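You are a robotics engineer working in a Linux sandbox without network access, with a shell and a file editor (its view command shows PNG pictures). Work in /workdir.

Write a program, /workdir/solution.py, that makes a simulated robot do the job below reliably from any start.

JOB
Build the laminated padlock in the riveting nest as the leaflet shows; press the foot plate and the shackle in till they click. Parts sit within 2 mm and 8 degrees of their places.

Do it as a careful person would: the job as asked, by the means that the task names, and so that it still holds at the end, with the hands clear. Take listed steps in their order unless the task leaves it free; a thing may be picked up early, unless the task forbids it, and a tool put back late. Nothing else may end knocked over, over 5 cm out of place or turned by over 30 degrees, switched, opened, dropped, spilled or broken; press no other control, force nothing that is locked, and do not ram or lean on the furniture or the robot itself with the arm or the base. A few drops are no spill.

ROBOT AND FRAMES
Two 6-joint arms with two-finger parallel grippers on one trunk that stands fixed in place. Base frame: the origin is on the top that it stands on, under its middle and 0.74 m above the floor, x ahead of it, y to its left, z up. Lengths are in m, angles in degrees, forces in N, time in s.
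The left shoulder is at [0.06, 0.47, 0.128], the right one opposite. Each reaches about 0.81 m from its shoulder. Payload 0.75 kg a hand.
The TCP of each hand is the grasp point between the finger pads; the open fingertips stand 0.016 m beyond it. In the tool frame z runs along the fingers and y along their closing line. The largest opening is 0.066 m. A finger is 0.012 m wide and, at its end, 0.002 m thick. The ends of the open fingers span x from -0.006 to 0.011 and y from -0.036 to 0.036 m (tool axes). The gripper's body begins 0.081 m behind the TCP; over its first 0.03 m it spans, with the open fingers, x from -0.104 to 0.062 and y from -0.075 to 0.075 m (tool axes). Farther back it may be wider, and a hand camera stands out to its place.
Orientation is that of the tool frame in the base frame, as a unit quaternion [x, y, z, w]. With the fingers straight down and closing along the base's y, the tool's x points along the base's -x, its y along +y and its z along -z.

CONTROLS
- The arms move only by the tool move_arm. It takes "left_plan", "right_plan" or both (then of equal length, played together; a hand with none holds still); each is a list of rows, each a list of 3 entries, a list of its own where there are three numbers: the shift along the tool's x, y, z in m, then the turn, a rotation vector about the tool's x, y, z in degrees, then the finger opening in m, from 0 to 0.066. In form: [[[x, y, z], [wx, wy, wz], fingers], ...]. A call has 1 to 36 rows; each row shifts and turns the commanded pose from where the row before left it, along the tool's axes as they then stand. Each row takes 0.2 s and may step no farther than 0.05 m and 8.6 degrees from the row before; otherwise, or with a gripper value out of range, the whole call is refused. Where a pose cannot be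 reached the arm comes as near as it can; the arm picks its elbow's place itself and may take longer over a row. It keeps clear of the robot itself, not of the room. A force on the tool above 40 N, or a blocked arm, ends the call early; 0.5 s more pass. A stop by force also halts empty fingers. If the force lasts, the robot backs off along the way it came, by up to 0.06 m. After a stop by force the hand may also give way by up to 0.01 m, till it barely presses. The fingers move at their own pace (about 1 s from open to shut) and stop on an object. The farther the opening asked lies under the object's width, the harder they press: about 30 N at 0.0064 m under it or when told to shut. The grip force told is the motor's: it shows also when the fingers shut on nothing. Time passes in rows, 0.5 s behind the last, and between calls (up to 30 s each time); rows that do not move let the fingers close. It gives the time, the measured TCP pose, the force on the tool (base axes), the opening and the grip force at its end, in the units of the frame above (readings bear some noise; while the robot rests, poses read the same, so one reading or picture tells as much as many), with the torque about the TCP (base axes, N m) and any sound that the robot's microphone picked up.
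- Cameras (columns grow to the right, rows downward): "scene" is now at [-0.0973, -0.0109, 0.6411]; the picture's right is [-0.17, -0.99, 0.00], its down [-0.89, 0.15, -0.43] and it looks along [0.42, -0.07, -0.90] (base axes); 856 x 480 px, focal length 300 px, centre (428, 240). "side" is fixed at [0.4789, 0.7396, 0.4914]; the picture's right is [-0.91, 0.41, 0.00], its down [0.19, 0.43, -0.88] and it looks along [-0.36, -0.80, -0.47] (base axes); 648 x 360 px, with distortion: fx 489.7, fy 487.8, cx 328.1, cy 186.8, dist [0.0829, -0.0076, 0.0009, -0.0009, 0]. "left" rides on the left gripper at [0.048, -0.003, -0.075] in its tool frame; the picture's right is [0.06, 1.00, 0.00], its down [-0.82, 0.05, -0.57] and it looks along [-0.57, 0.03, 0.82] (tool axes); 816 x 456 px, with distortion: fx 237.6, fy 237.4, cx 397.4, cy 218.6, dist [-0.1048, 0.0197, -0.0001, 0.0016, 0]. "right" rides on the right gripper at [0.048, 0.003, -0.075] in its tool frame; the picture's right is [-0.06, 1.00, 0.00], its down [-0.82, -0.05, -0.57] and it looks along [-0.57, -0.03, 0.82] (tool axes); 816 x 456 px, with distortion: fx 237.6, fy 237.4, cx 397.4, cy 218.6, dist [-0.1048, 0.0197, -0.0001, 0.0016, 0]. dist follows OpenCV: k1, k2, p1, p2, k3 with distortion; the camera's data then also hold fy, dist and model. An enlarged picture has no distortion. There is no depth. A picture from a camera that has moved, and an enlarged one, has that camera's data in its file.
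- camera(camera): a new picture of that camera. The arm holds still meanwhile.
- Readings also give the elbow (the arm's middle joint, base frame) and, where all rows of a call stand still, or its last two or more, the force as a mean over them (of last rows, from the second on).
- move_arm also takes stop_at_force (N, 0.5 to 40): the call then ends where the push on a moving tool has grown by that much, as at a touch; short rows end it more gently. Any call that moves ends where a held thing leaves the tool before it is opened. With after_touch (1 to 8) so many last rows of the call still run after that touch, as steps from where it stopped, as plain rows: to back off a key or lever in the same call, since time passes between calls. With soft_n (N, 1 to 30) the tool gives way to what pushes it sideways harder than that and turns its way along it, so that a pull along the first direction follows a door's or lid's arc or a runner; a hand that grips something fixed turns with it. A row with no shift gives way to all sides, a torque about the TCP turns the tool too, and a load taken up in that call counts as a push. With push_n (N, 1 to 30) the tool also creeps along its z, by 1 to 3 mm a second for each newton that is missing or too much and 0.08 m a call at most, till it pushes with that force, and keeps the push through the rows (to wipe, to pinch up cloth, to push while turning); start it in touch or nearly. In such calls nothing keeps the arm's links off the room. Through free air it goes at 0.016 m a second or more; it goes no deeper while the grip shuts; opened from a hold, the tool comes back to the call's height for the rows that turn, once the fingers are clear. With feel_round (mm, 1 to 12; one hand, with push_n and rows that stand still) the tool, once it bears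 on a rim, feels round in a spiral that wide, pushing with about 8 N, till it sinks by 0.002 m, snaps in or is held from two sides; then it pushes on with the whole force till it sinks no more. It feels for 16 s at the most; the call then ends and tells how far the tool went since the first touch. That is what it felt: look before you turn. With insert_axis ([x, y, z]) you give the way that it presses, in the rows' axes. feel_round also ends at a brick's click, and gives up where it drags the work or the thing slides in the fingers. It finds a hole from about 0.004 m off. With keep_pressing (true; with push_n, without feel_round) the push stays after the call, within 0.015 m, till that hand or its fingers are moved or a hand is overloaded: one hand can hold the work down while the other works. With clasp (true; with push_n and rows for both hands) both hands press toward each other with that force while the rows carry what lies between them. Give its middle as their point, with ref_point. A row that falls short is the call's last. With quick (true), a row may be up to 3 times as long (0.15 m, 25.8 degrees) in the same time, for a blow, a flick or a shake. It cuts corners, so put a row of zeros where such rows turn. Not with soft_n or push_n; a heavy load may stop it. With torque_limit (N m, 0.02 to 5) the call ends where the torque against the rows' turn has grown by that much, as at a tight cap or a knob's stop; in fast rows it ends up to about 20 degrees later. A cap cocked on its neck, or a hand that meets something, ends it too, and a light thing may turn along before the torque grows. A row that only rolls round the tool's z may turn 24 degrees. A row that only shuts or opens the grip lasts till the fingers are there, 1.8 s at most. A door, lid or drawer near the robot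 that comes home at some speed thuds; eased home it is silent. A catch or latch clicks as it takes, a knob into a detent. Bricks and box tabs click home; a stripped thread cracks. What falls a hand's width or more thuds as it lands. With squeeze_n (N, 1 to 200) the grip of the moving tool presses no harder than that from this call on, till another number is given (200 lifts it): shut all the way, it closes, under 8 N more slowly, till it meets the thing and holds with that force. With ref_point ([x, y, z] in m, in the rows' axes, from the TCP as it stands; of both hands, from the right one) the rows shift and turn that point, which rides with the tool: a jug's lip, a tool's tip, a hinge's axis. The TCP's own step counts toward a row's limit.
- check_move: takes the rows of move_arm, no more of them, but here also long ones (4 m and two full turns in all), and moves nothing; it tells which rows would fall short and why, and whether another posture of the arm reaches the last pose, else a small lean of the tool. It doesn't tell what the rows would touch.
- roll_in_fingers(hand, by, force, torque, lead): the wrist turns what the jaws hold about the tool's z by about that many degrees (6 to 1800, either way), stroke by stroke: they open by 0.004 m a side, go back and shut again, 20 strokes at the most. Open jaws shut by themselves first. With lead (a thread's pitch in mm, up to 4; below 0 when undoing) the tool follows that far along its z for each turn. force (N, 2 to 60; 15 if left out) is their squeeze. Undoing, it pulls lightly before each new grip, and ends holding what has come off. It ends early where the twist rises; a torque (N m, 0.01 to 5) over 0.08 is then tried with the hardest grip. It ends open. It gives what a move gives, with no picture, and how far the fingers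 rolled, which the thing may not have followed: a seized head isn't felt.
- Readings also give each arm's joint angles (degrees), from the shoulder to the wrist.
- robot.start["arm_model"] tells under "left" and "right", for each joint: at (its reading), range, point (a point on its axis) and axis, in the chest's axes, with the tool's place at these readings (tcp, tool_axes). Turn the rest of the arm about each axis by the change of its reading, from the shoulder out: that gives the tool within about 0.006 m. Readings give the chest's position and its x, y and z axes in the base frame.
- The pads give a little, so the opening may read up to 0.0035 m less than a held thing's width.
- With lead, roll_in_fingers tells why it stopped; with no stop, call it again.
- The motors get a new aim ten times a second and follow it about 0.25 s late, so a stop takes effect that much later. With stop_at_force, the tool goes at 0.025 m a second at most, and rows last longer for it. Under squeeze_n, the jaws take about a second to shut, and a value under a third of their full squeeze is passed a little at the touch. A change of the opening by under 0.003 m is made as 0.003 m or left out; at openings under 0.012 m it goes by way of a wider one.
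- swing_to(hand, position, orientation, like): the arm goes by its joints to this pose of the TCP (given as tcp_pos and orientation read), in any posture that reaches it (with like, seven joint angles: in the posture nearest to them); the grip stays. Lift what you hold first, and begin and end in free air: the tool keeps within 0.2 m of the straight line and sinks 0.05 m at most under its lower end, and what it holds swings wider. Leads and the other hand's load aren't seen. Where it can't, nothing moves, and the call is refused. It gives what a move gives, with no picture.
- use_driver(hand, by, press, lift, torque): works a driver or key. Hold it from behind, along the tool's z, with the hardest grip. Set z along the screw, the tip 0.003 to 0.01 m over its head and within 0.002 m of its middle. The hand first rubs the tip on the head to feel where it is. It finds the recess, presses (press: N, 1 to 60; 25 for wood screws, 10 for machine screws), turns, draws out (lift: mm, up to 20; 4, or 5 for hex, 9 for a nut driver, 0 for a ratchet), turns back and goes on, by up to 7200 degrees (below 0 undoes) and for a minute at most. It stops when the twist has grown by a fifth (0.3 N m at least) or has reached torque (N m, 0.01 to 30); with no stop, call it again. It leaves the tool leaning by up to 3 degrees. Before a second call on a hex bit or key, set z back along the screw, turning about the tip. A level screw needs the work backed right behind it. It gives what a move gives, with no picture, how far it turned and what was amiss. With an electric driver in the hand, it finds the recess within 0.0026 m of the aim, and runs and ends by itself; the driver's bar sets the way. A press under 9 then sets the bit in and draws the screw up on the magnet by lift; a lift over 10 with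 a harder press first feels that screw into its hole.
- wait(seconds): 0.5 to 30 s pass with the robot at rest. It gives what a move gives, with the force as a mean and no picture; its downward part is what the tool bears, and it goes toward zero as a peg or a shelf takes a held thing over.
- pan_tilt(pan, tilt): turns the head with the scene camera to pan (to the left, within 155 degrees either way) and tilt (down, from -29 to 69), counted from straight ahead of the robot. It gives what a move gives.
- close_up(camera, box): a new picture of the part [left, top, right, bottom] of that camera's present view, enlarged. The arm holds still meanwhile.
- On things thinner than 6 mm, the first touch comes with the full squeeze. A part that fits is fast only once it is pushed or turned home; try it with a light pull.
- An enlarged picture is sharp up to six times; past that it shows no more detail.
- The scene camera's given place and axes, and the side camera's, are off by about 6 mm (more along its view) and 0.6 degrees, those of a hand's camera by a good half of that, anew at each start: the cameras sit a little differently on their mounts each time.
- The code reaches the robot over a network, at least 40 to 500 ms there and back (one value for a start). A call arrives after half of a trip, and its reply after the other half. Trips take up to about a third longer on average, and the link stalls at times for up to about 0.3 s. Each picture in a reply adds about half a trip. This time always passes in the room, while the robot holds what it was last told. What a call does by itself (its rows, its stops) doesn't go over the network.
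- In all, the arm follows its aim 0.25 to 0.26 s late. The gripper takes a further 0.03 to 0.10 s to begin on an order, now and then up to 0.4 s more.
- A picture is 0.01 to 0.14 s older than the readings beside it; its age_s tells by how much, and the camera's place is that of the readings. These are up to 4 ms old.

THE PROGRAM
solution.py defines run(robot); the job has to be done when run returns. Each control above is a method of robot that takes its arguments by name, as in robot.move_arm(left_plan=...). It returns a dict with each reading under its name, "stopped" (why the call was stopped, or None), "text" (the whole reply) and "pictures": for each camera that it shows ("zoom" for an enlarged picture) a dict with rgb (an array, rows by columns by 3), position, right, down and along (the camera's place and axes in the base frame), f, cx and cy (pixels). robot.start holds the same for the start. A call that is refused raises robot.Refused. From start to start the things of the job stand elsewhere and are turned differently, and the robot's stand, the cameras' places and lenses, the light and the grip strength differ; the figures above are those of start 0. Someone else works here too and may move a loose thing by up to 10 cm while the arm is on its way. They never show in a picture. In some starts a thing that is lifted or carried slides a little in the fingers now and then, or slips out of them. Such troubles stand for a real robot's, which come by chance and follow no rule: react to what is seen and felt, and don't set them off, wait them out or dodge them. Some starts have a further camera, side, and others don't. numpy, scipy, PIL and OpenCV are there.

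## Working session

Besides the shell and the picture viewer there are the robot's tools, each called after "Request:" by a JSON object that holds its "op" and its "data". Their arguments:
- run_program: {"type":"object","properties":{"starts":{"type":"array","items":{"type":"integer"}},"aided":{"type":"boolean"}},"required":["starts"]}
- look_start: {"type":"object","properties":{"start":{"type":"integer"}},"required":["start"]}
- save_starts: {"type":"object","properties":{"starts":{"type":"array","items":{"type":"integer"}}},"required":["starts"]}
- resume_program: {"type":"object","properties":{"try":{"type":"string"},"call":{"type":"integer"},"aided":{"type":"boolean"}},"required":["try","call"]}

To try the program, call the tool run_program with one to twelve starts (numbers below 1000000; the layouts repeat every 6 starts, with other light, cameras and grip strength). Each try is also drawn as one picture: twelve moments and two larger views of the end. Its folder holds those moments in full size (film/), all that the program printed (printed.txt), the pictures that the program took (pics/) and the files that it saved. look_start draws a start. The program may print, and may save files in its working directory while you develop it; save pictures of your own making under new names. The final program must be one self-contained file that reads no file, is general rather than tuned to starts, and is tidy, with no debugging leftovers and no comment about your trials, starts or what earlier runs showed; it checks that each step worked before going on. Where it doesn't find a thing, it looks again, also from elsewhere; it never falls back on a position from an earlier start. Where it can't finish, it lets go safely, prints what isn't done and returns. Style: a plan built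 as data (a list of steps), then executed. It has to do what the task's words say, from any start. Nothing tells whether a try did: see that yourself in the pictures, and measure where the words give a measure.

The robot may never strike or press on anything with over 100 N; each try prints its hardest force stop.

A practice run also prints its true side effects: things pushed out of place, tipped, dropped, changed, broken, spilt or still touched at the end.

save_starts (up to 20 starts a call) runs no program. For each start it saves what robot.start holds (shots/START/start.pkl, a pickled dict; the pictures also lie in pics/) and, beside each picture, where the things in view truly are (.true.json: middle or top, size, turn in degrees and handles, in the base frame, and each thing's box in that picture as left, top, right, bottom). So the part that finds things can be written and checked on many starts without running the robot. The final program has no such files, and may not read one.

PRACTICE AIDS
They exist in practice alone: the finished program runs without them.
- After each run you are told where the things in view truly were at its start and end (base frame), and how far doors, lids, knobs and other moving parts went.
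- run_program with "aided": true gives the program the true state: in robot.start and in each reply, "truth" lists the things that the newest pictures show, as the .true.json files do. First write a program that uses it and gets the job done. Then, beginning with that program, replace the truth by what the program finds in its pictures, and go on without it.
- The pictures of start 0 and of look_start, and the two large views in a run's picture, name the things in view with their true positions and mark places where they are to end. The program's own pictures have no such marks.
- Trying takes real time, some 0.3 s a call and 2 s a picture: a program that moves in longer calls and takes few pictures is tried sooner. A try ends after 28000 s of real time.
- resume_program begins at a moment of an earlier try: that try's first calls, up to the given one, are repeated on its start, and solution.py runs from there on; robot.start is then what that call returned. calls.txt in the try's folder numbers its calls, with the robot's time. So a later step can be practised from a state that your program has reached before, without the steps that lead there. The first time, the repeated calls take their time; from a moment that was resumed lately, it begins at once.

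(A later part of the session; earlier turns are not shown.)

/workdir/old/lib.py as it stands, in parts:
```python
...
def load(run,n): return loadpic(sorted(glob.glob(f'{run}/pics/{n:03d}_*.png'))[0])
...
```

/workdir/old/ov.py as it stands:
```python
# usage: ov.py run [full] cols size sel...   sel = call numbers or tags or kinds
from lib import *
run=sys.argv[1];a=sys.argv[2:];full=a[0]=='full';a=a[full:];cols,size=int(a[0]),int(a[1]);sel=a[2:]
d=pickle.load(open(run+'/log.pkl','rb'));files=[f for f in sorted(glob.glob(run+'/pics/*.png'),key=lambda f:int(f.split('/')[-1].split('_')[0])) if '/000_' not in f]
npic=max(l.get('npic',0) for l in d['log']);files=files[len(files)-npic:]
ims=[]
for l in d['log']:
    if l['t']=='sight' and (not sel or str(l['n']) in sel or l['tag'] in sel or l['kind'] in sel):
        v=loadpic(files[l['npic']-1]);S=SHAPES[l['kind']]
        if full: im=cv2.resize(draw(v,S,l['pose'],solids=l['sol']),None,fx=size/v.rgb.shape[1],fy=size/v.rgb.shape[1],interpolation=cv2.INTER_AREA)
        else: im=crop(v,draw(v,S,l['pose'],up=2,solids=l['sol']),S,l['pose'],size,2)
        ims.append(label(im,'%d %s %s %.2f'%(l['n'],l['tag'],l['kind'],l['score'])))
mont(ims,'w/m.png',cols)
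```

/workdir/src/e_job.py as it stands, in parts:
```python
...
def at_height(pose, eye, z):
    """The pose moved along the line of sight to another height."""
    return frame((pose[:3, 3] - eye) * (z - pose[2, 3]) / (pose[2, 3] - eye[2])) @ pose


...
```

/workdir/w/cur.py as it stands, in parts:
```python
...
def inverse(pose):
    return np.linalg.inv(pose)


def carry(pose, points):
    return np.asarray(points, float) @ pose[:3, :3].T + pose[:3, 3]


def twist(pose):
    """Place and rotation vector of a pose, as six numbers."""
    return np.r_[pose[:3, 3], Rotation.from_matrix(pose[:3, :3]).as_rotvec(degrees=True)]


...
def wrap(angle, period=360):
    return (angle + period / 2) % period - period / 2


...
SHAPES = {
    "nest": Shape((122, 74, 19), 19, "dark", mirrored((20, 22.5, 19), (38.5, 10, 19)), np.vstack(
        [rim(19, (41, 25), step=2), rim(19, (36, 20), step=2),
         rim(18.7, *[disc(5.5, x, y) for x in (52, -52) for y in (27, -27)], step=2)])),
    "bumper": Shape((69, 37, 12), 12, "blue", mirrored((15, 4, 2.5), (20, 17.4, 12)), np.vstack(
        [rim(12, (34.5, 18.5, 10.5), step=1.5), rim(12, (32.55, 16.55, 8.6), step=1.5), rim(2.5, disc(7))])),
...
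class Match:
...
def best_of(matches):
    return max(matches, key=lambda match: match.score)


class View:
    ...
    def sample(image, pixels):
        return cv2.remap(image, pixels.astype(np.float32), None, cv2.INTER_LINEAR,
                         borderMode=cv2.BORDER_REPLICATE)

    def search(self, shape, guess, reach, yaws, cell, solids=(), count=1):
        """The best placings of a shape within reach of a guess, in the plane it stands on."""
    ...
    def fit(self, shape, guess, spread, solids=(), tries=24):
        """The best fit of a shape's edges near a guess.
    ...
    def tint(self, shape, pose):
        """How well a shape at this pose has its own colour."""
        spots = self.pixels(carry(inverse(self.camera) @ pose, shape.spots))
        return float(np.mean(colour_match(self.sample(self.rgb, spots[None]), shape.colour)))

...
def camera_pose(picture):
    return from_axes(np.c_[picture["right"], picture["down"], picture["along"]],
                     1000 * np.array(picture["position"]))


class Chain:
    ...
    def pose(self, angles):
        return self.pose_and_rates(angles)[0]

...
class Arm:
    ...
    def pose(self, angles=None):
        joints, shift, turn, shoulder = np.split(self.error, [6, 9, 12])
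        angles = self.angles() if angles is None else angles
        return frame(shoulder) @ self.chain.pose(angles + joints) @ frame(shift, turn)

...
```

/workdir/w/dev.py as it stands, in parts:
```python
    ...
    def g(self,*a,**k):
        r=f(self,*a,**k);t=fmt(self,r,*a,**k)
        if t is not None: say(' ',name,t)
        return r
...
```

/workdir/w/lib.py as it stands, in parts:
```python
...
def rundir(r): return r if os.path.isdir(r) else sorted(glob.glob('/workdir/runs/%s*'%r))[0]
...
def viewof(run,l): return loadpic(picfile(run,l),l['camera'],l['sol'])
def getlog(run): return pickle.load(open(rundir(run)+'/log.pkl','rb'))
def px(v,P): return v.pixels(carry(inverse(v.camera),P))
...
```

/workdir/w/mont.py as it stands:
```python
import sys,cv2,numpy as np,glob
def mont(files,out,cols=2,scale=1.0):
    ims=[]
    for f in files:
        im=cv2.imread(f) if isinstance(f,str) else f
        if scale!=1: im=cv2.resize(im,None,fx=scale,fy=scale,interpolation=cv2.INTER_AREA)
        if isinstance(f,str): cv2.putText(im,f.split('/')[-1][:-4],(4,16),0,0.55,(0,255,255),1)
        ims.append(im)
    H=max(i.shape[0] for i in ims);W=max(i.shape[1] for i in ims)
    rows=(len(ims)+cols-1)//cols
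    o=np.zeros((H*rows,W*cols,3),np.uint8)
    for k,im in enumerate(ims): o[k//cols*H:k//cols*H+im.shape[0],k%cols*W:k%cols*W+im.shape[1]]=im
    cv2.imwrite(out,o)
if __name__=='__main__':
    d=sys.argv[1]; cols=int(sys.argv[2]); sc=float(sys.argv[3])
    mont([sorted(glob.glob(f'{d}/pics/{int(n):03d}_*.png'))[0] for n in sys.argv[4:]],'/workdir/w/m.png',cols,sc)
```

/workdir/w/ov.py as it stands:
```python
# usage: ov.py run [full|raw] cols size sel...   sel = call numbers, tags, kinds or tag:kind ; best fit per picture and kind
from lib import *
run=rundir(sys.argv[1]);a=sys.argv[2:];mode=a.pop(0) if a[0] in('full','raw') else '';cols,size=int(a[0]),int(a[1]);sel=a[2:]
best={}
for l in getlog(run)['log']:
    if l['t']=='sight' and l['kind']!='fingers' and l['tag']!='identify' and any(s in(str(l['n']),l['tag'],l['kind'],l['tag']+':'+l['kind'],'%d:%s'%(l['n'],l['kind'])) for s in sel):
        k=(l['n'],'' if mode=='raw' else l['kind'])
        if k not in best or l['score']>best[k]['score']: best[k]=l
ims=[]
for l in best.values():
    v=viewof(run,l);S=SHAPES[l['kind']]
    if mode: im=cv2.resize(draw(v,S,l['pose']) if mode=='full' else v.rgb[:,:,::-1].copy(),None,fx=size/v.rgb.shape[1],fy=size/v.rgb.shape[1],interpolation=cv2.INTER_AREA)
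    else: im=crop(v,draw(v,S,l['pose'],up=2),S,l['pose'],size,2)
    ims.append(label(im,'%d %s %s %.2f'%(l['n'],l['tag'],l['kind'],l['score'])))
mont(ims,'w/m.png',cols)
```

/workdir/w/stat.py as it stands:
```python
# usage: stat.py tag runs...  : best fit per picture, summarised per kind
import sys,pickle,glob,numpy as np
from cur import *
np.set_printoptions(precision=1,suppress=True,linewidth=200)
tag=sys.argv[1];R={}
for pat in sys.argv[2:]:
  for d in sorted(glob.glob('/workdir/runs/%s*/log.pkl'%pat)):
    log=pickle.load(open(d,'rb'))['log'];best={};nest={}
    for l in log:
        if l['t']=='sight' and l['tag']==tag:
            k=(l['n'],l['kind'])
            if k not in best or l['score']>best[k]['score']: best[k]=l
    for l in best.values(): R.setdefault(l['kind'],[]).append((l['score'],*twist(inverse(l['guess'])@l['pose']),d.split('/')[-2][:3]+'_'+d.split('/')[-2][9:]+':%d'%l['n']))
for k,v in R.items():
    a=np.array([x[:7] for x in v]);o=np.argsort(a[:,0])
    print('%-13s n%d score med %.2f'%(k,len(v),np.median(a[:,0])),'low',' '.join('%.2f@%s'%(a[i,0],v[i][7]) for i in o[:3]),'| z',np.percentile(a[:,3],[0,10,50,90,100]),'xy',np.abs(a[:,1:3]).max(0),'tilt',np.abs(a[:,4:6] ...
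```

```bash
cd /workdir && python3 w/ov.py 033_start26 full 2 700 404 "412:dog" && cp w/m.png w/m1.png && python3 w/ov.py 033_start29 full 2 700 98 100 && python3 -c "
import cv2,numpy as np
cv2.imwrite('w/m.png',np.vstack([cv2.imread('w/m1.png'),cv2.imread('w/m.png')]))"; sed -n 1,16p runs/033_start29/trace.txt | cut -c1-330; grep survey runs/033_start26/trace.txt | cut -c1-400 | head -3
```

```text
0 STEP 0 survey  0.0 t=0 cpu=0
10   survey nest(107,2,89) buer(304,74,114) bote(37,-117,170) bote(29,-178,174) late(259,-295,15) bote(21,-241,171) shte(228,-174,17) fote(284,179,69) late(274,-355,12) bote(13,-302,176) shte(243,-234,11) late(289,-415,17) shle(52,278,96) doog(-20,250,113) doog(157,257,69) caam(216,224,114) core(-4,167,60)
10 STEP 1 calibrate  0.0 t=6 cpu=18
12   find_fingers fingers 0.97 [ 0.4 -0.9  2.7 -0.4  0.3 -0.2]
13   find nest 0.62 [0.4 0.4 0.2 1.9 0.3 0.2]
15   find nest 0.65 [ -0.5   0.5 -11.3  -0.1  -1.1   0.3]
17   find nest 0.46 [ 0.   1.4  0.1 -0.  -0.6 -0.9]
19   find nest 0.47 [-0.4 -0.3 -1.3  1.3 -1.4  0. ]
23   find_fingers fingers 0.97 [-0.6 -0.5 -0.1  0.   0.1 -0.4]
24   find nest 0.82 [-0.7 -0.  -2.1 -2.  -1.8  0.6]
26   find nest 0.82 [ 0.1 -0.   0.3 -0.2 -0.2 -0. ]
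28   find nest 0.88 [ 0.1  0.2  0.2 -0.3 -0.2  0. ]
30   find nest 0.83 [ 0.1  0.4  0.5 -0.1 -0.2 -0. ]
30   calibrate [array([-0.4,  0.1,  0. ,  2.6, -1.6,  1.7,  0.3,  0.1,  0.1, -0. ,  0.1,  0.1,  1.7,  1. ,  1.2]), array([ 0.6,  0.2, -0. ,  1.9, -0.7,  6.2, -0.3,  0.7,  0.2, -0. , -0.4, -0.3, -5.6,  7.1,  1.1])]
30 STEP 2 put bumper 14 t=50 cpu=22
30 TAKE left bumper [304.3  74. ] r465 roll-6 lean0 side0 w 37 True room 57
0 STEP 0 survey  0.0 t=0 cpu=0
10   survey nest(160,67,89) bote(62,-91,-1) bote(64,-153,2) bote(66,-214,0) shle(7,213,73) late(292,-140,6) late(301,-201,11) bote(67,-276,4) late(282,-79,10) shte(273,-17,6) shte(263,43,12) fote(355,312,101) buer(137,233,98) caam(267,245,104) doog(266,322,120) doog(239,64,11) core(267,113,121)
85   survey nest(160,67,89) bote(62,-91,-1) bote(64,-153,2) bote(66,-214,0) shle(7,213,73) late(292,-140,6) late(301,-201,11) bote(67,-276,4) late(282,-79,10) shte(273,-17,6) shte(263,43,12) fote(315,233,95) caam(267,245,104) doog(239,64,6) doog(266,322,120) core(267,113,121)
```

View /workdir/w/m.png

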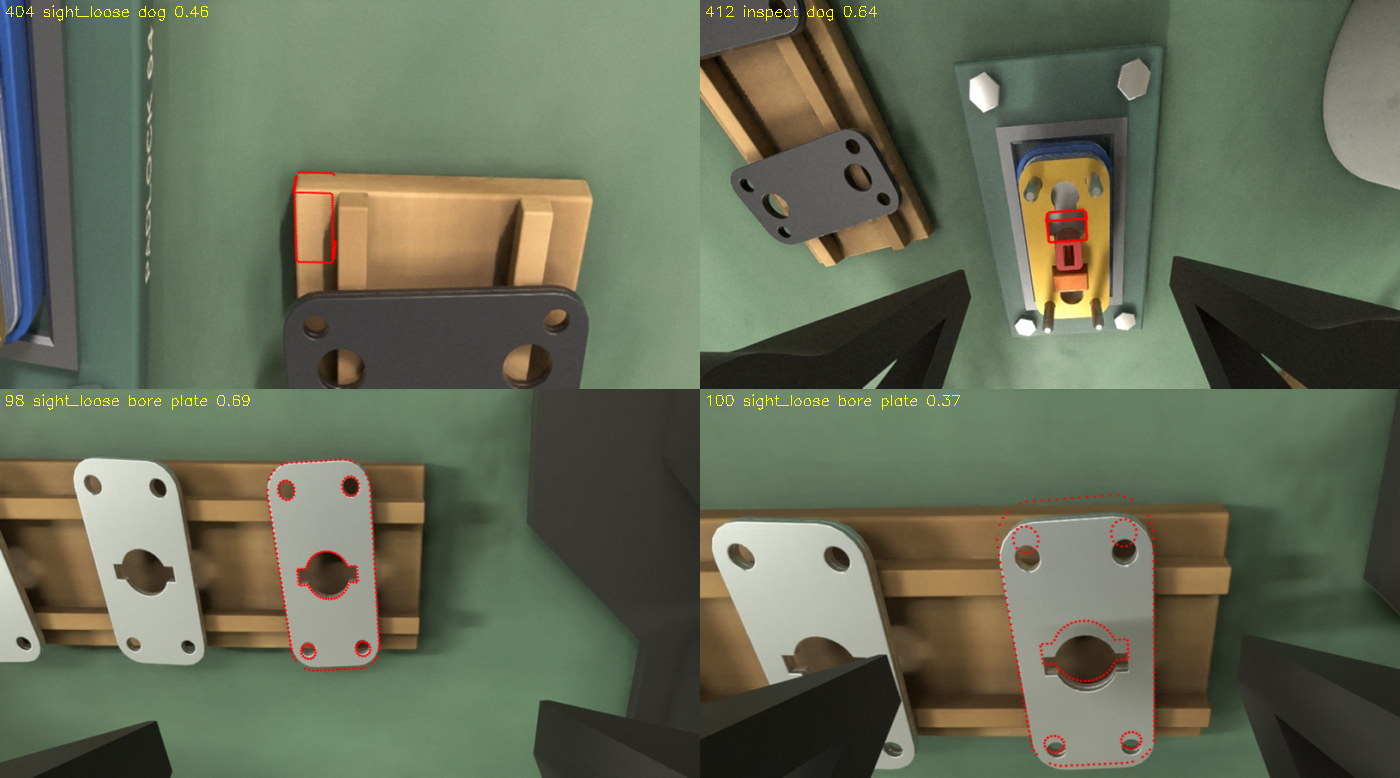

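```bash
cd /workdir && cat w/lib.py; cat > w/t35.py <<'E'
from lib import *
run=rundir('033_start29');log=getlog(run)['log']
for n in (13,15,17,19,98,100,123):
    ls=[l for l in log if l['t']=='sight' and l['n']==n and l['kind']!='fingers'];l=max(ls,key=lambda l:l['score'])
    v=viewof(run,l);S=SHAPES[l['kind']];g=l['pose']
    best=None
    for dz in range(-24,25,4):
        s=at_height(g,v.camera[:3,3],g[2,3]+dz)
        r=v.search(S,s,8,[-3,0,3],1.0)[0]
        m=v.fit(S,r.pose,(5,5,5,3,3,3),tries=12)
        if best is None or m.score>best.score: best=m
    print(n,l['kind'],'%.2f -> %.2f'%(l['score'],best.score),twist(inverse(l['guess'])@best.pose),best.pose[:3,3],l['guess'][:3,3])
E
cd w && python3 t35.py
```

```text
import sys,glob,json,pickle,os
sys.path.insert(0,'/workdir/w')
from mont import mont
from plot import plot
for f in sorted(glob.glob('/workdir/src/[a-e]_*.py')): exec(compile(open(f).read(),f,'exec'))
np.set_printoptions(precision=2,suppress=True,linewidth=200)
def loadpic(f,camera=None,solids=()):
    d=json.load(open(f[:-4]+'.json'));d['rgb']=cv2.imread(f)[:,:,::-1].copy();v=View(d,camera_pose(d) if camera is None else camera,solids);v.file=f
    return v
def rundir(r): return r if os.path.isdir(r) else sorted(glob.glob('/workdir/runs/%s*'%r))[0]
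_IDX={}
def picfile(run,l):
    if run not in _IDX: _IDX[run]=[(f[:-5]+'.png',json.load(open(f))) for f in sorted(glob.glob(run+'/pics/*zoom.json'),key=lambda f:int(f.split('/')[-1].split('_')[0]))]
    k=l['key'];return min(_IDX[run],key=lambda e:abs(e[1]['f']-k[0])+abs(e[1]['cx']-k[1])+abs(e[1]['cy']-k[2])+1e4*np.abs(np.array(e[1]['position'])-k[3]).sum())[0]
def viewof(run,l): return loadpic(picfile(run,l),l['camera'],l['sol'])
def getlog(run): return pickle.load(open(rundir(run)+'/log.pkl','rb'))
def px(v,P): return v.pixels(carry(inverse(v.camera),P))
def draw(v,shape,pose,im=None,col=(0,0,255),up=1):
    if im is None: im=cv2.resize(v.rgb[:,:,::-1].copy(),None,fx=up,fy=up,interpolation=cv2.INTER_CUBIC)
    c=inverse(v.camera)@pose;P=carry(c,shape.seen_from(inverse(c)[:3,3])[0]);P=P[~hidden(P,v.hulls(()))]
    for u in (v.pixels(P)+.5)*up-.5: cv2.circle(im,(int(round(u[0]*16)),int(round(u[1]*16))),14,col,-1,cv2.LINE_AA,4)
    return im
def crop(v,im,shape,pose,size=400,up=1,margin=2):
    u=px(v,carry(pose,shape.box(margin)))*up;c=(u.min(0)+u.max(0))/2;h=(u.max(0)-u.min(0)).max()/2
    M=np.array([[size/2/h,0,size/2-c[0]*size/2/h],[0,size/2/h,size/2-c[1]*size/2/h]])
    return cv2.warpAffine(im,M,(size,size),flags=cv2.INTER_AREA if h>size/2 else cv2.INTER_LINEAR)
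def label(im,t):
    cv2.putText(im,t,(4,16),0,0.5,(0,255,255),1);return im
13 nest 0.62 -> 0.86 [-3.83  2.46 -9.86  4.22 -2.78 -0.39] [129.8   -6.64  -9.84] [127.71 -10.68   0.02]
15 nest 0.65 -> 0.89 [ -4.6    0.81 -12.33   1.28  -3.17   0.38] [108.71   7.13 -12.31] [107.85   2.53   0.02]
17 nest 0.46 -> 0.88 [ -3.84  -4.52 -10.55   3.24  -2.73  -0.55] [107.4    8.38 -10.53] [111.87   4.49   0.02]
19 nest 0.47 -> 0.84 [-5.41 -1.67 -9.41  3.31 -2.85  0.19] [105.25   8.98  -9.39] [106.86   3.54   0.02]
98 bore plate 0.69 -> 0.85 [-0.29  0.75 -3.86 -0.11 -3.93 -0.86] [  30.82 -291.39   14.14] [  31.06 -292.16   18.  ]
100 bore plate 0.37 -> 0.92 [-4.55 -0.35 -0.99 -0.78 -3.62  0.92] [  20.45 -293.16   16.88] [  25.02 -293.16   17.87]
123 bore plate 0.72 -> 0.85 [ 0.25  0.01 -0.93  0.09 -3.85 -0.71] [  29.39 -291.04   17.07] [  29.15 -291.03   18.  ]
```

```bash
cd /workdir/w && for t in find sight_loose measure_load find_seat view_nest inspect; do echo == $t; python3 stat.py $t 033_ | cut -c1-200; done; grep -h "calibrate \[" ../runs/033*/trace.txt | sed 's/array//g; s/  */ /g' | cut -c1-210
```

```text
== find
nest          n96 score med 0.88 low 0.46@033_29:17 0.47@033_29:19 0.62@033_29:13 | z [-11.3  -2.6   0.1   0.7   5. ] xy [3.5 1.4] tilt [4.2 3.1]
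== sight_loose
bumper        n24 score med 0.94 low 0.86@033_27:36 0.90@033_29:34 0.90@033_27:34 | z [-0.9 -0.2  0.4  1.8  2.1] xy [1.  1.2] tilt [0.3 0.6]
foot plate    n30 score med 0.88 low 0.06@033_26:65 0.13@033_20:64 0.84@033_28:96 | z [-1.2 -0.8 -0.   0.8  2.3] xy [0.7 1.2] tilt [0.8 0.5]
bore plate    n144 score med 0.92 low 0.34@033_18:476 0.35@033_18:372 0.35@033_18:424 | z [-2.9 -0.4  0.2  1.   2.5] xy [1.7 0.7] tilt [0.5 0.9]
core          n22 score med 0.85 low 0.79@033_23:156 0.81@033_26:198 0.83@033_27:175 | z [-0.   0.3  0.6  1.1  1.7] xy [0.8 0.3] tilt [0.1 0.3]
latch plate   n56 score med 0.89 low 0.77@033_28:292 0.79@033_18:525 0.79@033_27:270 | z [-0.3  0.1  0.5  1.9  4. ] xy [1.  0.7] tilt [0.3 0.4]
cam           n24 score med 0.85 low 0.04@033_19:358 0.78@033_27:298 0.81@033_18:555 | z [-0.2 -0.1  0.1  0.5  1.2] xy [0.6 0.3] tilt [0.2 0.3]
dog           n288 score med 0.76 low 0.44@033_26:470 0.45@033_26:426 0.46@033_26:404 | z [-0.8 -0.4 -0.2  0.2  1.5] xy [0.7 1.1] tilt [0.3 0.5]
shackle plate n26 score med 0.83 low 0.76@033_19:598 0.76@033_19:565 0.76@033_21:609 | z [-1.  -0.2  0.6  0.9  1.7] xy [0.7 0.5] tilt [0.6 0.5]
stand         n14 score med 0.90 low 0.45@033_21:637 0.57@033_21:668 0.63@033_21:635 | z [-0.3  0.1  0.6  2.2  2.5] xy [0.6 1.8] tilt [1.6 0.7]
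== measure_load
bumper        n12 score med 0.87 low 0.83@033_29:46 0.84@033_21:52 0.84@033_26:46 | z [-2.  -1.6 -0.3 -0.2  0. ] xy [0.8 0.5] tilt [0.2 0.6]
foot plate    n12 score med 0.84 low 0.82@033_18:73 0.83@033_28:108 0.83@033_29:72 | z [-1.  -0.7 -0.4  0.   0.2] xy [0.9 0.9] tilt [0.7 0.8]
bore plate    n44 score med 0.83 low 0.78@033_25:313 0.79@033_28:150 0.79@033_24:260 | z [-1.2 -0.7 -0.4 -0.1  0.1] xy [0.6 0.1] tilt [0.6 2. ]
core          n11 score med 0.91 low 0.88@033_21:178 0.90@033_28:211 0.90@033_27:185 | z [-1.7 -0.6  0.   0.3  0.9] xy [0.5 0.5] tilt [0.3 1.1]
latch plate   n25 score med 0.84 low 0.79@033_28:302 0.80@033_18:676 0.81@033_27:280 | z [-1.5 -1.2 -0.7 -0.3  0.1] xy [0.8 0.1] tilt [0.4 0.6]
cam           n13 score med 0.89 low 0.83@033_28:331 0.84@033_25:368 0.85@033_18:565 | z [-1.1 -0.8 -0.5  0.1  0.4] xy [2.  0.5] tilt [0.9 1. ]
dog           n18 score med 0.98 low 0.96@033_19:443 0.97@033_23:387 0.97@033_24:406 | z [-1.8 -1.4 -0.7  0.2  0.7] xy [0.9 0.5] tilt [0.2 1. ]
shackle plate n12 score med 0.83 low 0.79@033_20:493 0.79@033_25:527 0.80@033_19:581 | z [-2.  -0.8 -0.5 -0.  -0. ] xy [0.5 0.1] tilt [0.3 0.5]
shackle       n6 score med 0.96 low 0.92@033_25:587 0.95@033_23:579 0.95@033_20:552 | z [0.1 0.2 0.5 0.9 1.2] xy [0.5 1. ] tilt [0.9 0.4]
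== find_seat
bumper        n12 score med 0.74 low 0.66@033_26:105 0.68@033_18:74 0.70@033_25:76 | z [0.  0.  0.1 0.1 0.1] xy [0.1 0.2] tilt [0. 0.]
bore plate    n11 score med 0.78 low 0.67@033_28:212 0.67@033_26:213 0.75@033_24:227 | z [0.3 0.3 0.3 0.4 0.4] xy [0.3 0.1] tilt [0. 0.]
latch plate   n31 score med 0.73 low 0.65@033_25:423 0.65@033_25:397 0.68@033_26:385 | z [0.3 0.4 0.5 0.5 0.5] xy [0.4 0.4] tilt [0.  0.1]
== view_nest
nest          n345 score med 0.89 low 0.58@033_22:290 0.69@033_29:237 0.71@033_19:51 | z [-1.  -0.4  0.   0.4  1.8] xy [2.2 1.8] tilt [0.1 0.1]
== inspect
bumper        n12 score med 0.92 low 0.88@033_29:56 0.89@033_27:64 0.90@033_25:59 | z [-0.   0.   0.2  0.4  0.5] xy [0.3 0.4] tilt [0.4 0.3]
foot plate    n15 score med 0.84 low 0.44@033_28:80 0.48@033_20:73 0.51@033_26:74 | z [1.2 1.3 1.6 5.1 6.1] xy [0.7 0.8] tilt [0.9 1.2]
bore plate    n55 score med 0.86 low 0.51@033_29:184 0.53@033_29:109 0.54@033_29:159 | z [-3.4 -2.5  0.5  1.   2.6] xy [0.8 0.7] tilt [0.5 1. ]
core          n11 score med 0.64 low 0.59@033_28:222 0.61@033_25:204 0.62@033_23:182 | z [-0.5  1.   1.8  2.3  2.6] xy [0.3 0.5] tilt [0.8 0.5]
latch plate   n30 score med 0.83 low 0.39@033_18:511 0.70@033_18:784 0.70@033_18:882 | z [-3.2 -3.1  1.   1.4  1.6] xy [0.7 0.5] tilt [0.3 0.9]
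cam           n12 score med 0.86 low 0.58@033_19:367 0.83@033_21:324 0.84@033_27:322 | z [-0.9 -0.8 -0.7 -0.4  0.4] xy [0.5 0.6] tilt [1.1 0.5]
dog           n38 score med 0.67 low 0.54@033_27:615 0.55@033_27:547 0.58@033_27:478 | z [-2.  -0.9  1.1  2.6  2.8] xy [0.6 0.6] tilt [0.7 0.9]
shackle plate n12 score med 0.81 low 0.76@033_24:553 0.77@033_21:582 0.78@033_25:540 | z [-0.1 -0.1  0.2  1.   1.3] xy [0.4 0.4] tilt [0.3 1.1]
shackle       n7 score med 0.89 low 0.41@033_21:647 0.81@033_25:601 0.88@033_24:610 | z [0.5 1.1 1.7 1.9 2.1] xy [0.3 0.3] tilt [1.2 0.6]
30 calibrate [([ 1.3, 0.4, -0.2, -5.1, 0.2, -2.9, 0.1, 0.4, 0.1, 0. , -0.3, -0.1, 0.1, -11.2, 0.4]), ([ 1. , 0. , 0.3, -3.7, -0.1, -2. , 0.6, 0.1, 0.2, -0.3, -0.1, 0.1, 1.2, -5.9, 1.2])]
30 calibrate [([ 0.2, 0.2, 0.2, 0.7, -0.3, -1.9, 0.3, -0.5, 0.1, -0.6, -0.1, -0.1, -5.5, 7.4, 0.7]), ([ 1.8, -0.1, -0.4, 0. , -2.6, -1.2, 0.4, -0. , 0.1, -0.1, -0.1, 0. , -8. , 2.9, 1.9])]
30 calibrate [([ 0.3, 0.4, 0.1, -0.9, -0.7, -3. , 0.3, 0.1, 0.3, -0. , -0.2, -0.1, 2.7, 1.8, 2.6]), ([-1.1, -0.3, -0.2, 3. , -0.3, 0.1, 0.7, -0.1, 0.3, -0.1, -0. , -0. , -0.2, -1.6, 1.8])]
30 calibrate [([ 1. , 0.2, -0.3, 0.6, -2.2, 0.4, 0.3, 0. , 0.1, -0. , -0.3, 0. , -2. , -9.4, 1.1]), ([ -0.3, -0.2, 0.1, -0.7, 1.6, 1.4, 0.3, -0.5, 0.4, -0.1, -0. , -0.1, -0.1, -12.3, 2.5])]
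30 calibrate [([-0.1, 0.2, 0.1, -3.5, 0.2, -0.1, -0. , -0. , 0.2, 0.1, -0.2, -0. , 5.4, -5.1, 1.9]), ([-1.7, -0. , 0.1, 2.2, 0.6, 1. , 0.4, 0.1, 0.7, -0.3, 0.3, -0. , 5. , -8.6, 3.4])]
30 calibrate [([-0.2, -0.1, 0.2, 2.6, -1.6, 1.9, 0.4, 0.2, 0. , 0. , -0.1, 0.1, -3.6, 9.7, 0.7]), ([-1. , -0.5, -0.2, 5.1, -1.6, 3.7, 0.8, 0.1, 0.3, -0.3, -0.1, -0.2, -8.1, 2.3, 1.7])]
30 calibrate [([ 2.1, 0.3, -0. , -5.1, 0.3, -2.4, 0.1, 0.2, 0.1, -0.1, -0.2, -0.1, -2.7, -3.1, 0.3]), ([ 1.6, 0.1, -0. , -3.6, 0.1, -1. , 0.4, -0. , 0.1, -0.3, 0.1, 0. , -3.2, 0.8, 0.2])]
30 calibrate [([-0.3, 0.2, 0.3, 0.8, -0.6, -2.8, 0.5, 0.1, 0.2, 0.1, -0.2, -0.1, 0.6, 2.5, 2.1]), ([ 0.9, -0.3, -0.4, -0.1, -2.6, -1.7, 0.8, 0. , 0. , -0.3, 0. , 0.1, -5.5, -1.5, 0.9])]
30 calibrate [([-0.1, 0. , 0.3, -1.1, -0.5, -2.9, 0.5, 0. , 0.2, 0.1, -0.1, -0.1, 1.3, 9.4, 1.3]), ([-1.1, -0.1, -0.4, 3.1, -0.2, -0.5, 0.4, -0.3, 0.4, -0.1, -0.2, 0. , 1.8, 8.2, 2. ])]
30 calibrate [([ 0.9, -0.1, 0.1, 0.2, -2.2, 0. , 0.6, 0.1, -0.1, 0.1, 0.1, -0. , -8.1, 9.3, 0.9]), ([ 0.1, 0.2, -0.2, -0.5, 1.3, 2.3, -0.1, -0.2, 0.5, 0.2, -0.3, -0.1, -1.9, 5.3, 3.7])]
30 calibrate [([ 0.8, 0.3, 0.2, -3.7, 0.5, -0. , 0.3, 0. , 0.4, -0.1, -0. , -0. , 3.9, -2.3, 2.7]), ([-1.2, -0.2, 0.1, 2.3, 1.1, 2.5, 0.8, -0.2, 0.4, 0.1, 0.2, -0.1, 1.9, -3.5, 2.6])]
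30 calibrate [([-0.4, 0.1, 0. , 2.6, -1.6, 1.7, 0.3, 0.1, 0.1, -0. , 0.1, 0.1, 1.7, 1. , 1.2]), ([ 0.6, 0.2, -0. , 1.9, -0.7, 6.2, -0.3, 0.7, 0.2, -0. , -0.4, -0.3, -5.6, 7.1, 1.1])]
```

```bash
cd /workdir/w && sed -i 's/for n in (13,15,17,19,98,100,123)/for n in (24,26,28,30)/' t35.py && python3 t35.py; sed -n 8,14p ../runs/033_start23/trace.txt | cut -c1-100; cd .. && python3 w/ov.py 033_start29 full 2 700 24 26 28 30
```

```text
24 nest 0.82 -> 0.82 [-0.53 -0.2  -1.72 -2.51 -2.1   0.56] [117.15  13.9   -1.7 ] [116.98  14.44   0.02]
26 nest 0.82 -> 0.82 [ 0.13 -0.02  0.27 -0.24 -0.21 -0.04] [107.87   2.67   0.29] [107.85   2.53   0.02]
28 nest 0.88 -> 0.88 [ 0.17  0.15  0.21 -0.39 -0.3   0.01] [107.71   2.7    0.23] [107.85   2.53   0.02]
30 nest 0.83 -> 0.83 [ 0.08  0.41  0.48 -0.19 -0.19 -0.04] [107.43   1.62   0.5 ] [107.84   1.53   0.02]
19   find nest 0.85 [ 0.6  0.3  0.6  0.8 -0.8  0.1]
23   find_fingers fingers 0.97 [-0.1 -0.1 -0.8  0.2  0.2  0. ]
24   find nest 0.84 [-0.3 -0.8 -1.6 -2.1 -1.7  0.3]
26   find nest 0.85 [-0.1  0.2 -0.3 -0.4 -0.5 -0. ]
28   find nest 0.90 [-0.1  0.1  0.4 -0.1 -0.1  0.3]
30   find nest 0.86 [ 0.4  0.4  0.4 -0.2 -0.1 -0.2]
30   calibrate [array([-0.2, -0.1,  0.2,  2.6, -1.6,  1.9,  0.4,  0.2,  0. ,  0. , -0.1,  0.1, -3.6,
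```

View /workdir/w/m.png

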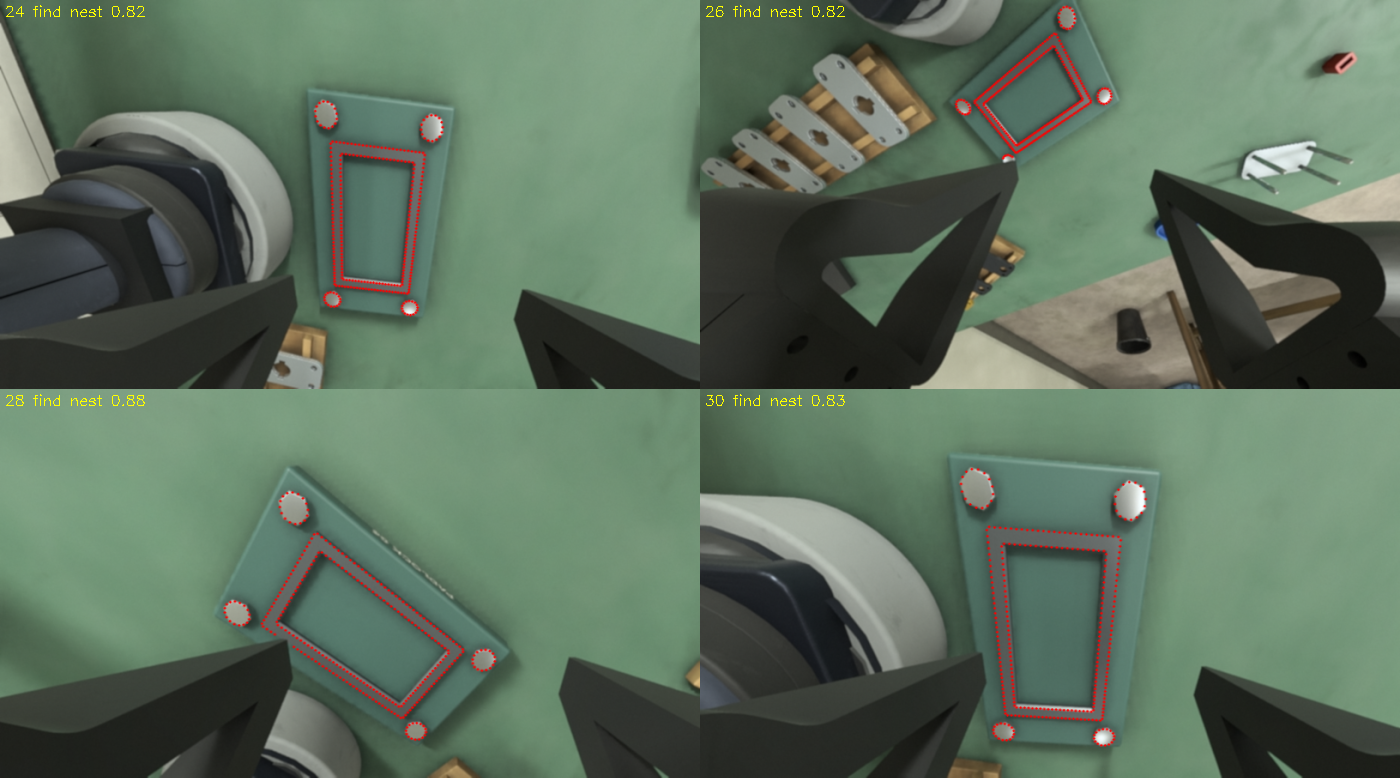

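```bash
cd /workdir/w && cat > t36.py <<'E'
from lib import *
for r in sys.argv[2:]:
  run=rundir(r);L=getlog(run);log=L['log'];calls=[l for l in log if l['t']=='call'];print(r)
  name=sys.argv[1];best={}
  for l in log:
    if l['t']=='sight' and l['tag'] in('find','sight_loose','view_nest') and l['kind'] in('nest','bore plate','latch plate') and calls[l['n']-1]['kw'].get('camera')==name:
        if l['n'] not in best or l['score']>best[l['n']]['score']: best[l['n']]=l
  for n,l in list(best.items())[:13]:
    v=viewof(run,l);S=SHAPES[l['kind']];m=Match(l['pose'],0)
    for _ in range(2): m=best_of([m,v.fit(S,m.pose,(5,5,5,4,4,4),tries=24)])
    raw=camera_pose(json.load(open(v.file[:-4]+'.json')))@inverse(l['camera'])@m.pose
    q=[c['r'][name+'_joint angles'] for c in calls[:n] if name+'_joint angles' in c['r']][-1]
    b=np.radians(q[0]);nz=raw[:3,2]
    print('  ',n,l['kind'],'%.2f'%m.score,'radial %.1f side %.1f z %.1f'%(57.3*(nz[0]*np.cos(b)+nz[1]*np.sin(b)),57.3*(-nz[0]*np.sin(b)+nz[1]*np.cos(b)),raw[2,3]),np.round(q))
E
python3 t36.py right 033_start23 033_start29
```

```text
033_start23
   13 nest 0.86 radial 1.7 side 5.4 z -3.1 [82. 23.  0. 73.  0. 84. -8.]
   15 nest 0.87 radial 2.0 side 5.4 z -5.9 [78. 21.  0. 81. -4. 78. 39.]
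   17 nest 0.91 radial 2.5 side 5.1 z -3.5 [ 79.  27.   0.  72.  -3.  82. -70.]
   19 nest 0.86 radial 1.9 side 5.2 z -1.6 [ 83.  28.   0.  79.  -4.  75. -12.]
   98 bore plate 0.85 radial 2.8 side 5.5 z 21.0 [102. -31.   0. 136.  -5.  77. -78.]
   100 bore plate 0.92 radial 2.6 side 4.5 z 21.0 [104. -24.   0. 148.  -5.  57. -76.]
   112 nest 0.88 radial 1.9 side 4.5 z 0.0 [85. 29.  0. 77. -5. 77. -9.]
   122 nest 0.92 radial 1.8 side 5.4 z -0.1 [85. 29.  0. 77. -5. 76. -9.]
   127 bore plate 0.86 radial 3.0 side 5.7 z 20.7 [ 98. -19.   0. 126.  -5.  75. -78.]
   129 bore plate 0.93 radial 2.7 side 4.5 z 20.6 [100. -11.   0. 138.  -6.  56. -75.]
   141 nest 0.90 radial 1.8 side 4.8 z 0.1 [85. 29.  0. 77. -5. 77. -9.]
   151 nest 0.92 radial 1.8 side 5.4 z -0.1 [85. 29.  0. 77. -6. 76. -9.]
   187 bore plate 0.86 radial 2.8 side 5.6 z 20.7 [ 95.  -8.   0. 116.  -5.  74. -84.]
033_start29
   13 nest 0.62 radial -1.4 side 2.9 z 3.0 [81. 21.  0. 76. -0. 83. -9.]
   15 nest 0.90 radial 2.0 side 5.3 z -9.8 [77. 19.  0. 83. -2. 78. 37.]
   17 nest 0.53 radial 3.2 side 4.4 z 6.0 [ 78.  25.   0.  73.  -2.  82. -72.]
   19 nest 0.54 radial 0.8 side 6.3 z 2.7 [ 81.  25.   0.  83.  -2.  73. -14.]
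   98 bore plate 0.87 radial 1.6 side 6.0 z 17.0 [101. -37.   0. 138.  -1.  79. -81.]
   100 bore plate 0.92 radial 2.0 side 4.7 z 16.4 [ 98. -25.   0. 150.  -2.  56. -84.]
   123 bore plate 0.87 radial 1.7 side 6.0 z 17.0 [101. -37.   0. 138.  -2.  79. -81.]
   125 bore plate 0.41 radial 1.6 side 4.3 z 17.1 [ 99. -25.   0. 150.  -2.  56. -83.]
   148 bore plate 0.88 radial 1.8 side 6.0 z 17.3 [101. -37.   0. 139.  -2.  78. -81.]
   150 bore plate 0.93 radial 2.1 side 4.7 z 16.6 [ 99. -25.   0. 150.  -2.  56. -83.]
   173 bore plate 0.88 radial 1.8 side 6.0 z 17.2 [101. -37.   0. 139.  -2.  78. -81.]
   175 bore plate 0.92 radial 2.0 side 4.8 z 16.8 [ 99. -25.   0. 150.  -2.  56. -82.]
   198 bore plate 0.87 radial 1.7 side 6.0 z 17.3 [102. -37.   0. 139.  -2.  78. -80.]
```

```bash
cd /workdir/w && cat > t37.py <<'E'
from lib import *
R={}
for run in sorted(glob.glob('/workdir/runs/033_*')+glob.glob('/workdir/runs/029_*')):
    log=getlog(run)['log'];cnt=Counter()
    for l in log:
        if l['t']=='sight' and l['kind'] in('dog','stand','cam','core','latch plate','bore plate','shackle plate','foot plate','bumper') and l['score']>0.7:
            k=(l['kind'],'scene' if l['tag']=='identify' else 'hand');cnt[k]+=1
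            if cnt[k]>3: continue
            v=viewof(run,l);S=SHAPES[l['kind']];sp=px(v,carry(l['pose'],S.spots))
            rgb=v.sample(v.rgb,sp[None]);h=cv2.cvtColor(rgb.astype(np.float32),cv2.COLOR_RGB2HSV)[0]
            R.setdefault(k,[]).append((np.median(wrap(h[:,0]-90)+90),np.median(h[:,1])*100,np.median(h[:,2]),np.median(h[:,2])/max(np.median(v.rgb),30)*100,100*v.tint(S,l['pose'])))
for k,v in sorted(R.items()):
    a=np.array(v);print('%-22s n%d'%(' '.join(k),len(a)),*['%s %s'%(n,np.percentile(a[:,i],[0,10,50,90,100]).round().astype(int)) for i,n in enumerate(('hue','sat','val','rel','tint'))])
E
python3 t37.py
```

```text
bore plate hand        n45 hue [  0  62 174 208 224] sat [ 1  2  6 10 11] val [104 120 162 225 238] rel [148 153 188 274 288] tint [100 100 100 100 100]
bore plate scene       n44 hue [ 23  44 181 211 219] sat [ 2  3  6 11 14] val [114 126 188 229 253] rel [142 154 205 229 252] tint [ 99 100 100 100 100]
bumper hand            n45 hue [217 218 219 220 221] sat [53 60 67 72 73] val [104 120 160 206 248] rel [136 156 170 190 214] tint [ 75 100 100 100 100]
bumper scene           n20 hue [119 144 220 221 221] sat [19 21 53 64 65] val [ 91 120 167 215 228] rel [ 99 123 142 181 198] tint [  0   0 100 100 100]
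cam hand               n42 hue [0 2 3 4 4] sat [62 69 73 77 78] val [ 71  83 171 238 254] rel [151 168 184 196 203] tint [ 97  99 100 100 100]
cam scene              n38 hue [  1   2   4   6 130] sat [23 52 56 73 74] val [118 170 204 243 245] rel [ 92 145 181 203 214] tint [  0  95  99 100 100]
core hand              n42 hue [38 40 43 45 46] sat [59 61 64 69 70] val [ 88 104 140 197 244] rel [122 137 157 180 185] tint [ 96  98 100 100 100]
core scene             n28 hue [39 40 46 52 59] sat [39 44 53 69 70] val [138 148 238 254 255] rel [128 157 205 219 240] tint [ 48  84  98 100 100]
dog hand               n42 hue [21 22 23 24 24] sat [67 69 72 75 77] val [ 91  97 144 184 254] rel [144 149 172 235 248] tint [100 100 100 100 100]
dog scene              n45 hue [22 23 25 32 34] sat [41 44 63 71 80] val [ 67 134 232 254 254] rel [ 45 140 209 258 273] tint [ 36  71 100 100 100]
foot plate hand        n45 hue [  0  79 192 211 215] sat [ 0  3  5 13 14] val [ 88 108 204 254 255] rel [134 150 181 231 255] tint [ 98 100 100 100 100]
foot plate scene       n21 hue [ 27  80 180 206 214] sat [ 0  2  6  8 21] val [111 122 240 254 255] rel [114 133 174 191 250] tint [ 54  93  96 100 100]
latch plate hand       n42 hue [40 41 44 48 55] sat [47 55 62 67 69] val [114 127 172 243 255] rel [159 181 211 243 257] tint [ 56  75  99 100 100]
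latch plate scene      n45 hue [36 41 43 45 59] sat [48 60 63 67 70] val [146 154 185 240 255] rel [141 152 176 224 286] tint [ 73  99 100 100 100]
shackle plate hand     n24 hue [-15  51 192 210 213] sat [ 2  2  7 12 14] val [38 42 56 80 85] rel [ 61  68  85  99 101] tint [ 97  99 100 100 100]
shackle plate scene    n45 hue [ 17  38 180 220 230] sat [ 1  2  8 62 70] val [ 41  54  84 212 254] rel [ 53  58  73 213 264] tint [  0   0 100 100 100]
stand hand             n14 hue [33 33 35 38 39] sat [44 44 46 51 51] val [ 96 119 138 173 187] rel [123 129 149 167 177] tint [ 93  94  98 100 100]
stand scene            n31 hue [29 33 34 37 37] sat [39 41 45 51 54] val [116 137 162 198 242] rel [116 145 161 170 187] tint [ 72  77  91  99 100]
```

```bash
cd /workdir && cat > w/t38.py <<'E'
from lib import *
for run in sorted(glob.glob('/workdir/runs/%s*'%sys.argv[1])):
    calls=[l for l in getlog(run)['log'] if l['t']=='call']
    for i,c in enumerate(calls):
        if c['r'].get('stopped') and 'left the tool' in c['r']['stopped']:
            h='left' if 'left hand' in c['r']['stopped'] else 'right'
            print(run[-11:],i+1)
            for k in range(i-3,i+2):
                r=calls[k]['r']
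                if h+'_tcp_pos' in r: print('   ',k+1,calls[k]['control'],'t%.1f'%r['clock'],np.round(np.array(r[h+'_tcp_pos'])*1000),'open %.1f'%(r[h+'_opening']*1000),r[h+'_grip_force'],r.get('heard') or '')
E
cd w; python3 t38.py 033; grep -A7 "STOPPED" ../runs/033_start18/trace.txt | cut -c1-130 | head -50
```

```text
033_start18 141
    138 move_arm t195.2 [  35. -184.   34.] open 31.0 27.9 
    139 swing_to t196.4 [  34. -184.   59.] open 31.0 27.9 
    140 swing_to t197.8 [  32. -185.  147.] open 16.6 0.0 
    141 swing_to t198.8 [  32. -185.  148.] open 0.0 19.2 
    142 swing_to t200.8 [102.   6. 147.] open 0.0 19.9 
033_start18 501
    498 move_arm t878.0 [ 261. -252.   36.] open 31.0 27.8 
    499 swing_to t879.2 [ 260. -252.   61.] open 31.0 28.1 
    500 swing_to t880.6 [ 259. -252.  148.] open 31.0 27.9 
    501 swing_to t882.2 [ 242. -140.  163.] open 0.0 20.2 thud
    502 swing_to t883.8 [97.  8. 90.] open 0.0 20.2 
033_start18 725
    722 move_arm t1183.8 [ 236. -128.   38.] open 31.0 27.6 
    723 swing_to t1184.9 [ 236. -128.   62.] open 31.0 27.9 
    724 swing_to t1186.3 [ 236. -128.  148.] open 31.0 27.8 
    725 swing_to t1188.3 [110.   1. 141.] open 0.0 19.8 
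    726 swing_to t1189.6 [100.   7.  90.] open 0.0 20.0 
033_start23 234
    231 swing_to t372.8 [  53. -118.   30.] open 48.0 0.1 
    232 move_arm t374.4 [  53. -118.   30.] open 31.0 32.7 
    233 swing_to t375.8 [  54. -118.   56.] open 31.0 32.8 
    234 swing_to t377.7 [  55. -115.  141.] open 0.0 25.9 thud
    235 swing_to t379.8 [ 292. -117.  147.] open 0.0 26.0 
033_start23 278
    277 swing_to t455.0 [116.   6.  89.] open 31.0 32.7 
    278 swing_to t456.1 [116.   6.  91.] open 0.0 25.6 
    279 swing_to t457.3 [116.   5.  92.] open 0.0 25.6 
033_start24 147
    144 swing_to t212.8 [  34. -185.   60.] open 30.8 33.1 
    145 swing_to t214.3 [  32. -185.  147.] open 30.8 32.7 
    146 swing_to t216.5 [166. -96. 161.] open 21.7 0.0 
    147 swing_to t217.4 [166. -96. 161.] open 0.0 25.1 thud
    148 swing_to t218.9 [99.  7. 89.] open 0.0 24.9 
033_start28 69
    66 swing_to t80.5 [226. 293.  39.] open 65.9 0.0 
    67 move_arm t82.0 [226. 293.  39.] open 57.1 33.0 
    68 swing_to t82.9 [225. 293.  64.] open 57.1 32.8 
    69 swing_to t84.4 [224. 290. 167.] open 18.7 0.0 
    70 swing_to t86.2 [ 99.   4. 168.] open 0.0 25.6 
141 STOPPED stopped (right hand): the held thing left the tool; the commanded pose is now the measured one
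143   holding NO 0.0
143 SETBACK it slipped out of the fingers
143   holding NO 0.0
152   view_nest nest 0.85 [ 0.   0.3 -0.3  0.   0.1 -0.2]
152   inspect bore plate 0.82 [ 0.1 -0.1 -3.4  0.1 -0.   0.2]
152   tint 1.00
163   survey nest(106,-4,90) bote(54,-132,168) late(245,-142,11) shle(24,136,77) shte(233,-80,7) shte(222,-18,13) late(257,-205,8)
--
501 STOPPED stopped (right hand): the held thing left the tool; the commanded pose is now the measured one
501 HEARD thud
502   holding NO 0.0
502 SETBACK it slipped out of the fingers
502   holding NO 0.0
511   view_nest nest 0.92 [ 0.3  0.3 -0.2 -0.   0.  -0.1]
511   inspect latch plate 0.39 [ 0.6  0.3  0.3  0.   0.5 -0. ]
522   survey nest(106,-4,90) shle(24,136,77) shte(222,-18,13) shte(233,-80,7) late(256,-205,8) late(263,-148,116) caam(105,213,99)
--
725 STOPPED stopped (right hand): the held thing left the tool; the commanded pose is now the measured one
726   holding NO 0.0
726 SETBACK it slipped out of the fingers
726   holding NO 0.0
735   view_nest nest 0.75 [ 0.3  0.1 -0.5  0.  -0.  -0.1]
735   inspect latch plate 0.71 [ 0.4  0.1 -3.2  0.  -0.9 -0.4]
735   tint 1.00
776 SETBACK no latch plate in sight
```

```bash
cd /workdir; awk '/SETBACK|TAKE bore|STEP [5-9] /' runs/033_start18/trace.txt | cut -c1-60 | head -20 | tr '\n' ';'; python3 w/ov.py 033_start18 full 3 520 372 424 476 525 527 735
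```

```text
97 STEP 5 put bore plate 20.5 t=142 cpu=26;126 STEP 6 put bore plate 24.5 t=179 cpu=28;143 SETBACK it slipped out of the fingers;190 STEP 7 put core 20.5 t=273 cpu=47;257 STEP 8 put bore plate 28.5 t=413 cpu=114;297 STEP 9 put bore plate 32.5 t=474 cpu=117;319 SETBACK the fingers didn't close on it;372 SETBACK it isn't where it was;424 SETBACK it isn't where it was;476 SETBACK it isn't where it was;502 SETBACK it slipped out of the fingers;726 SETBACK it slipped out of the fingers;776 SETBACK no latch plate in sight;825 SETBACK no latch plate in sight;874 SETBACK no latch plate in sight;923 SETBACK no latch plate in sight;972 SETBACK no latch plate in sight;972 SETBACK tried too often;
```

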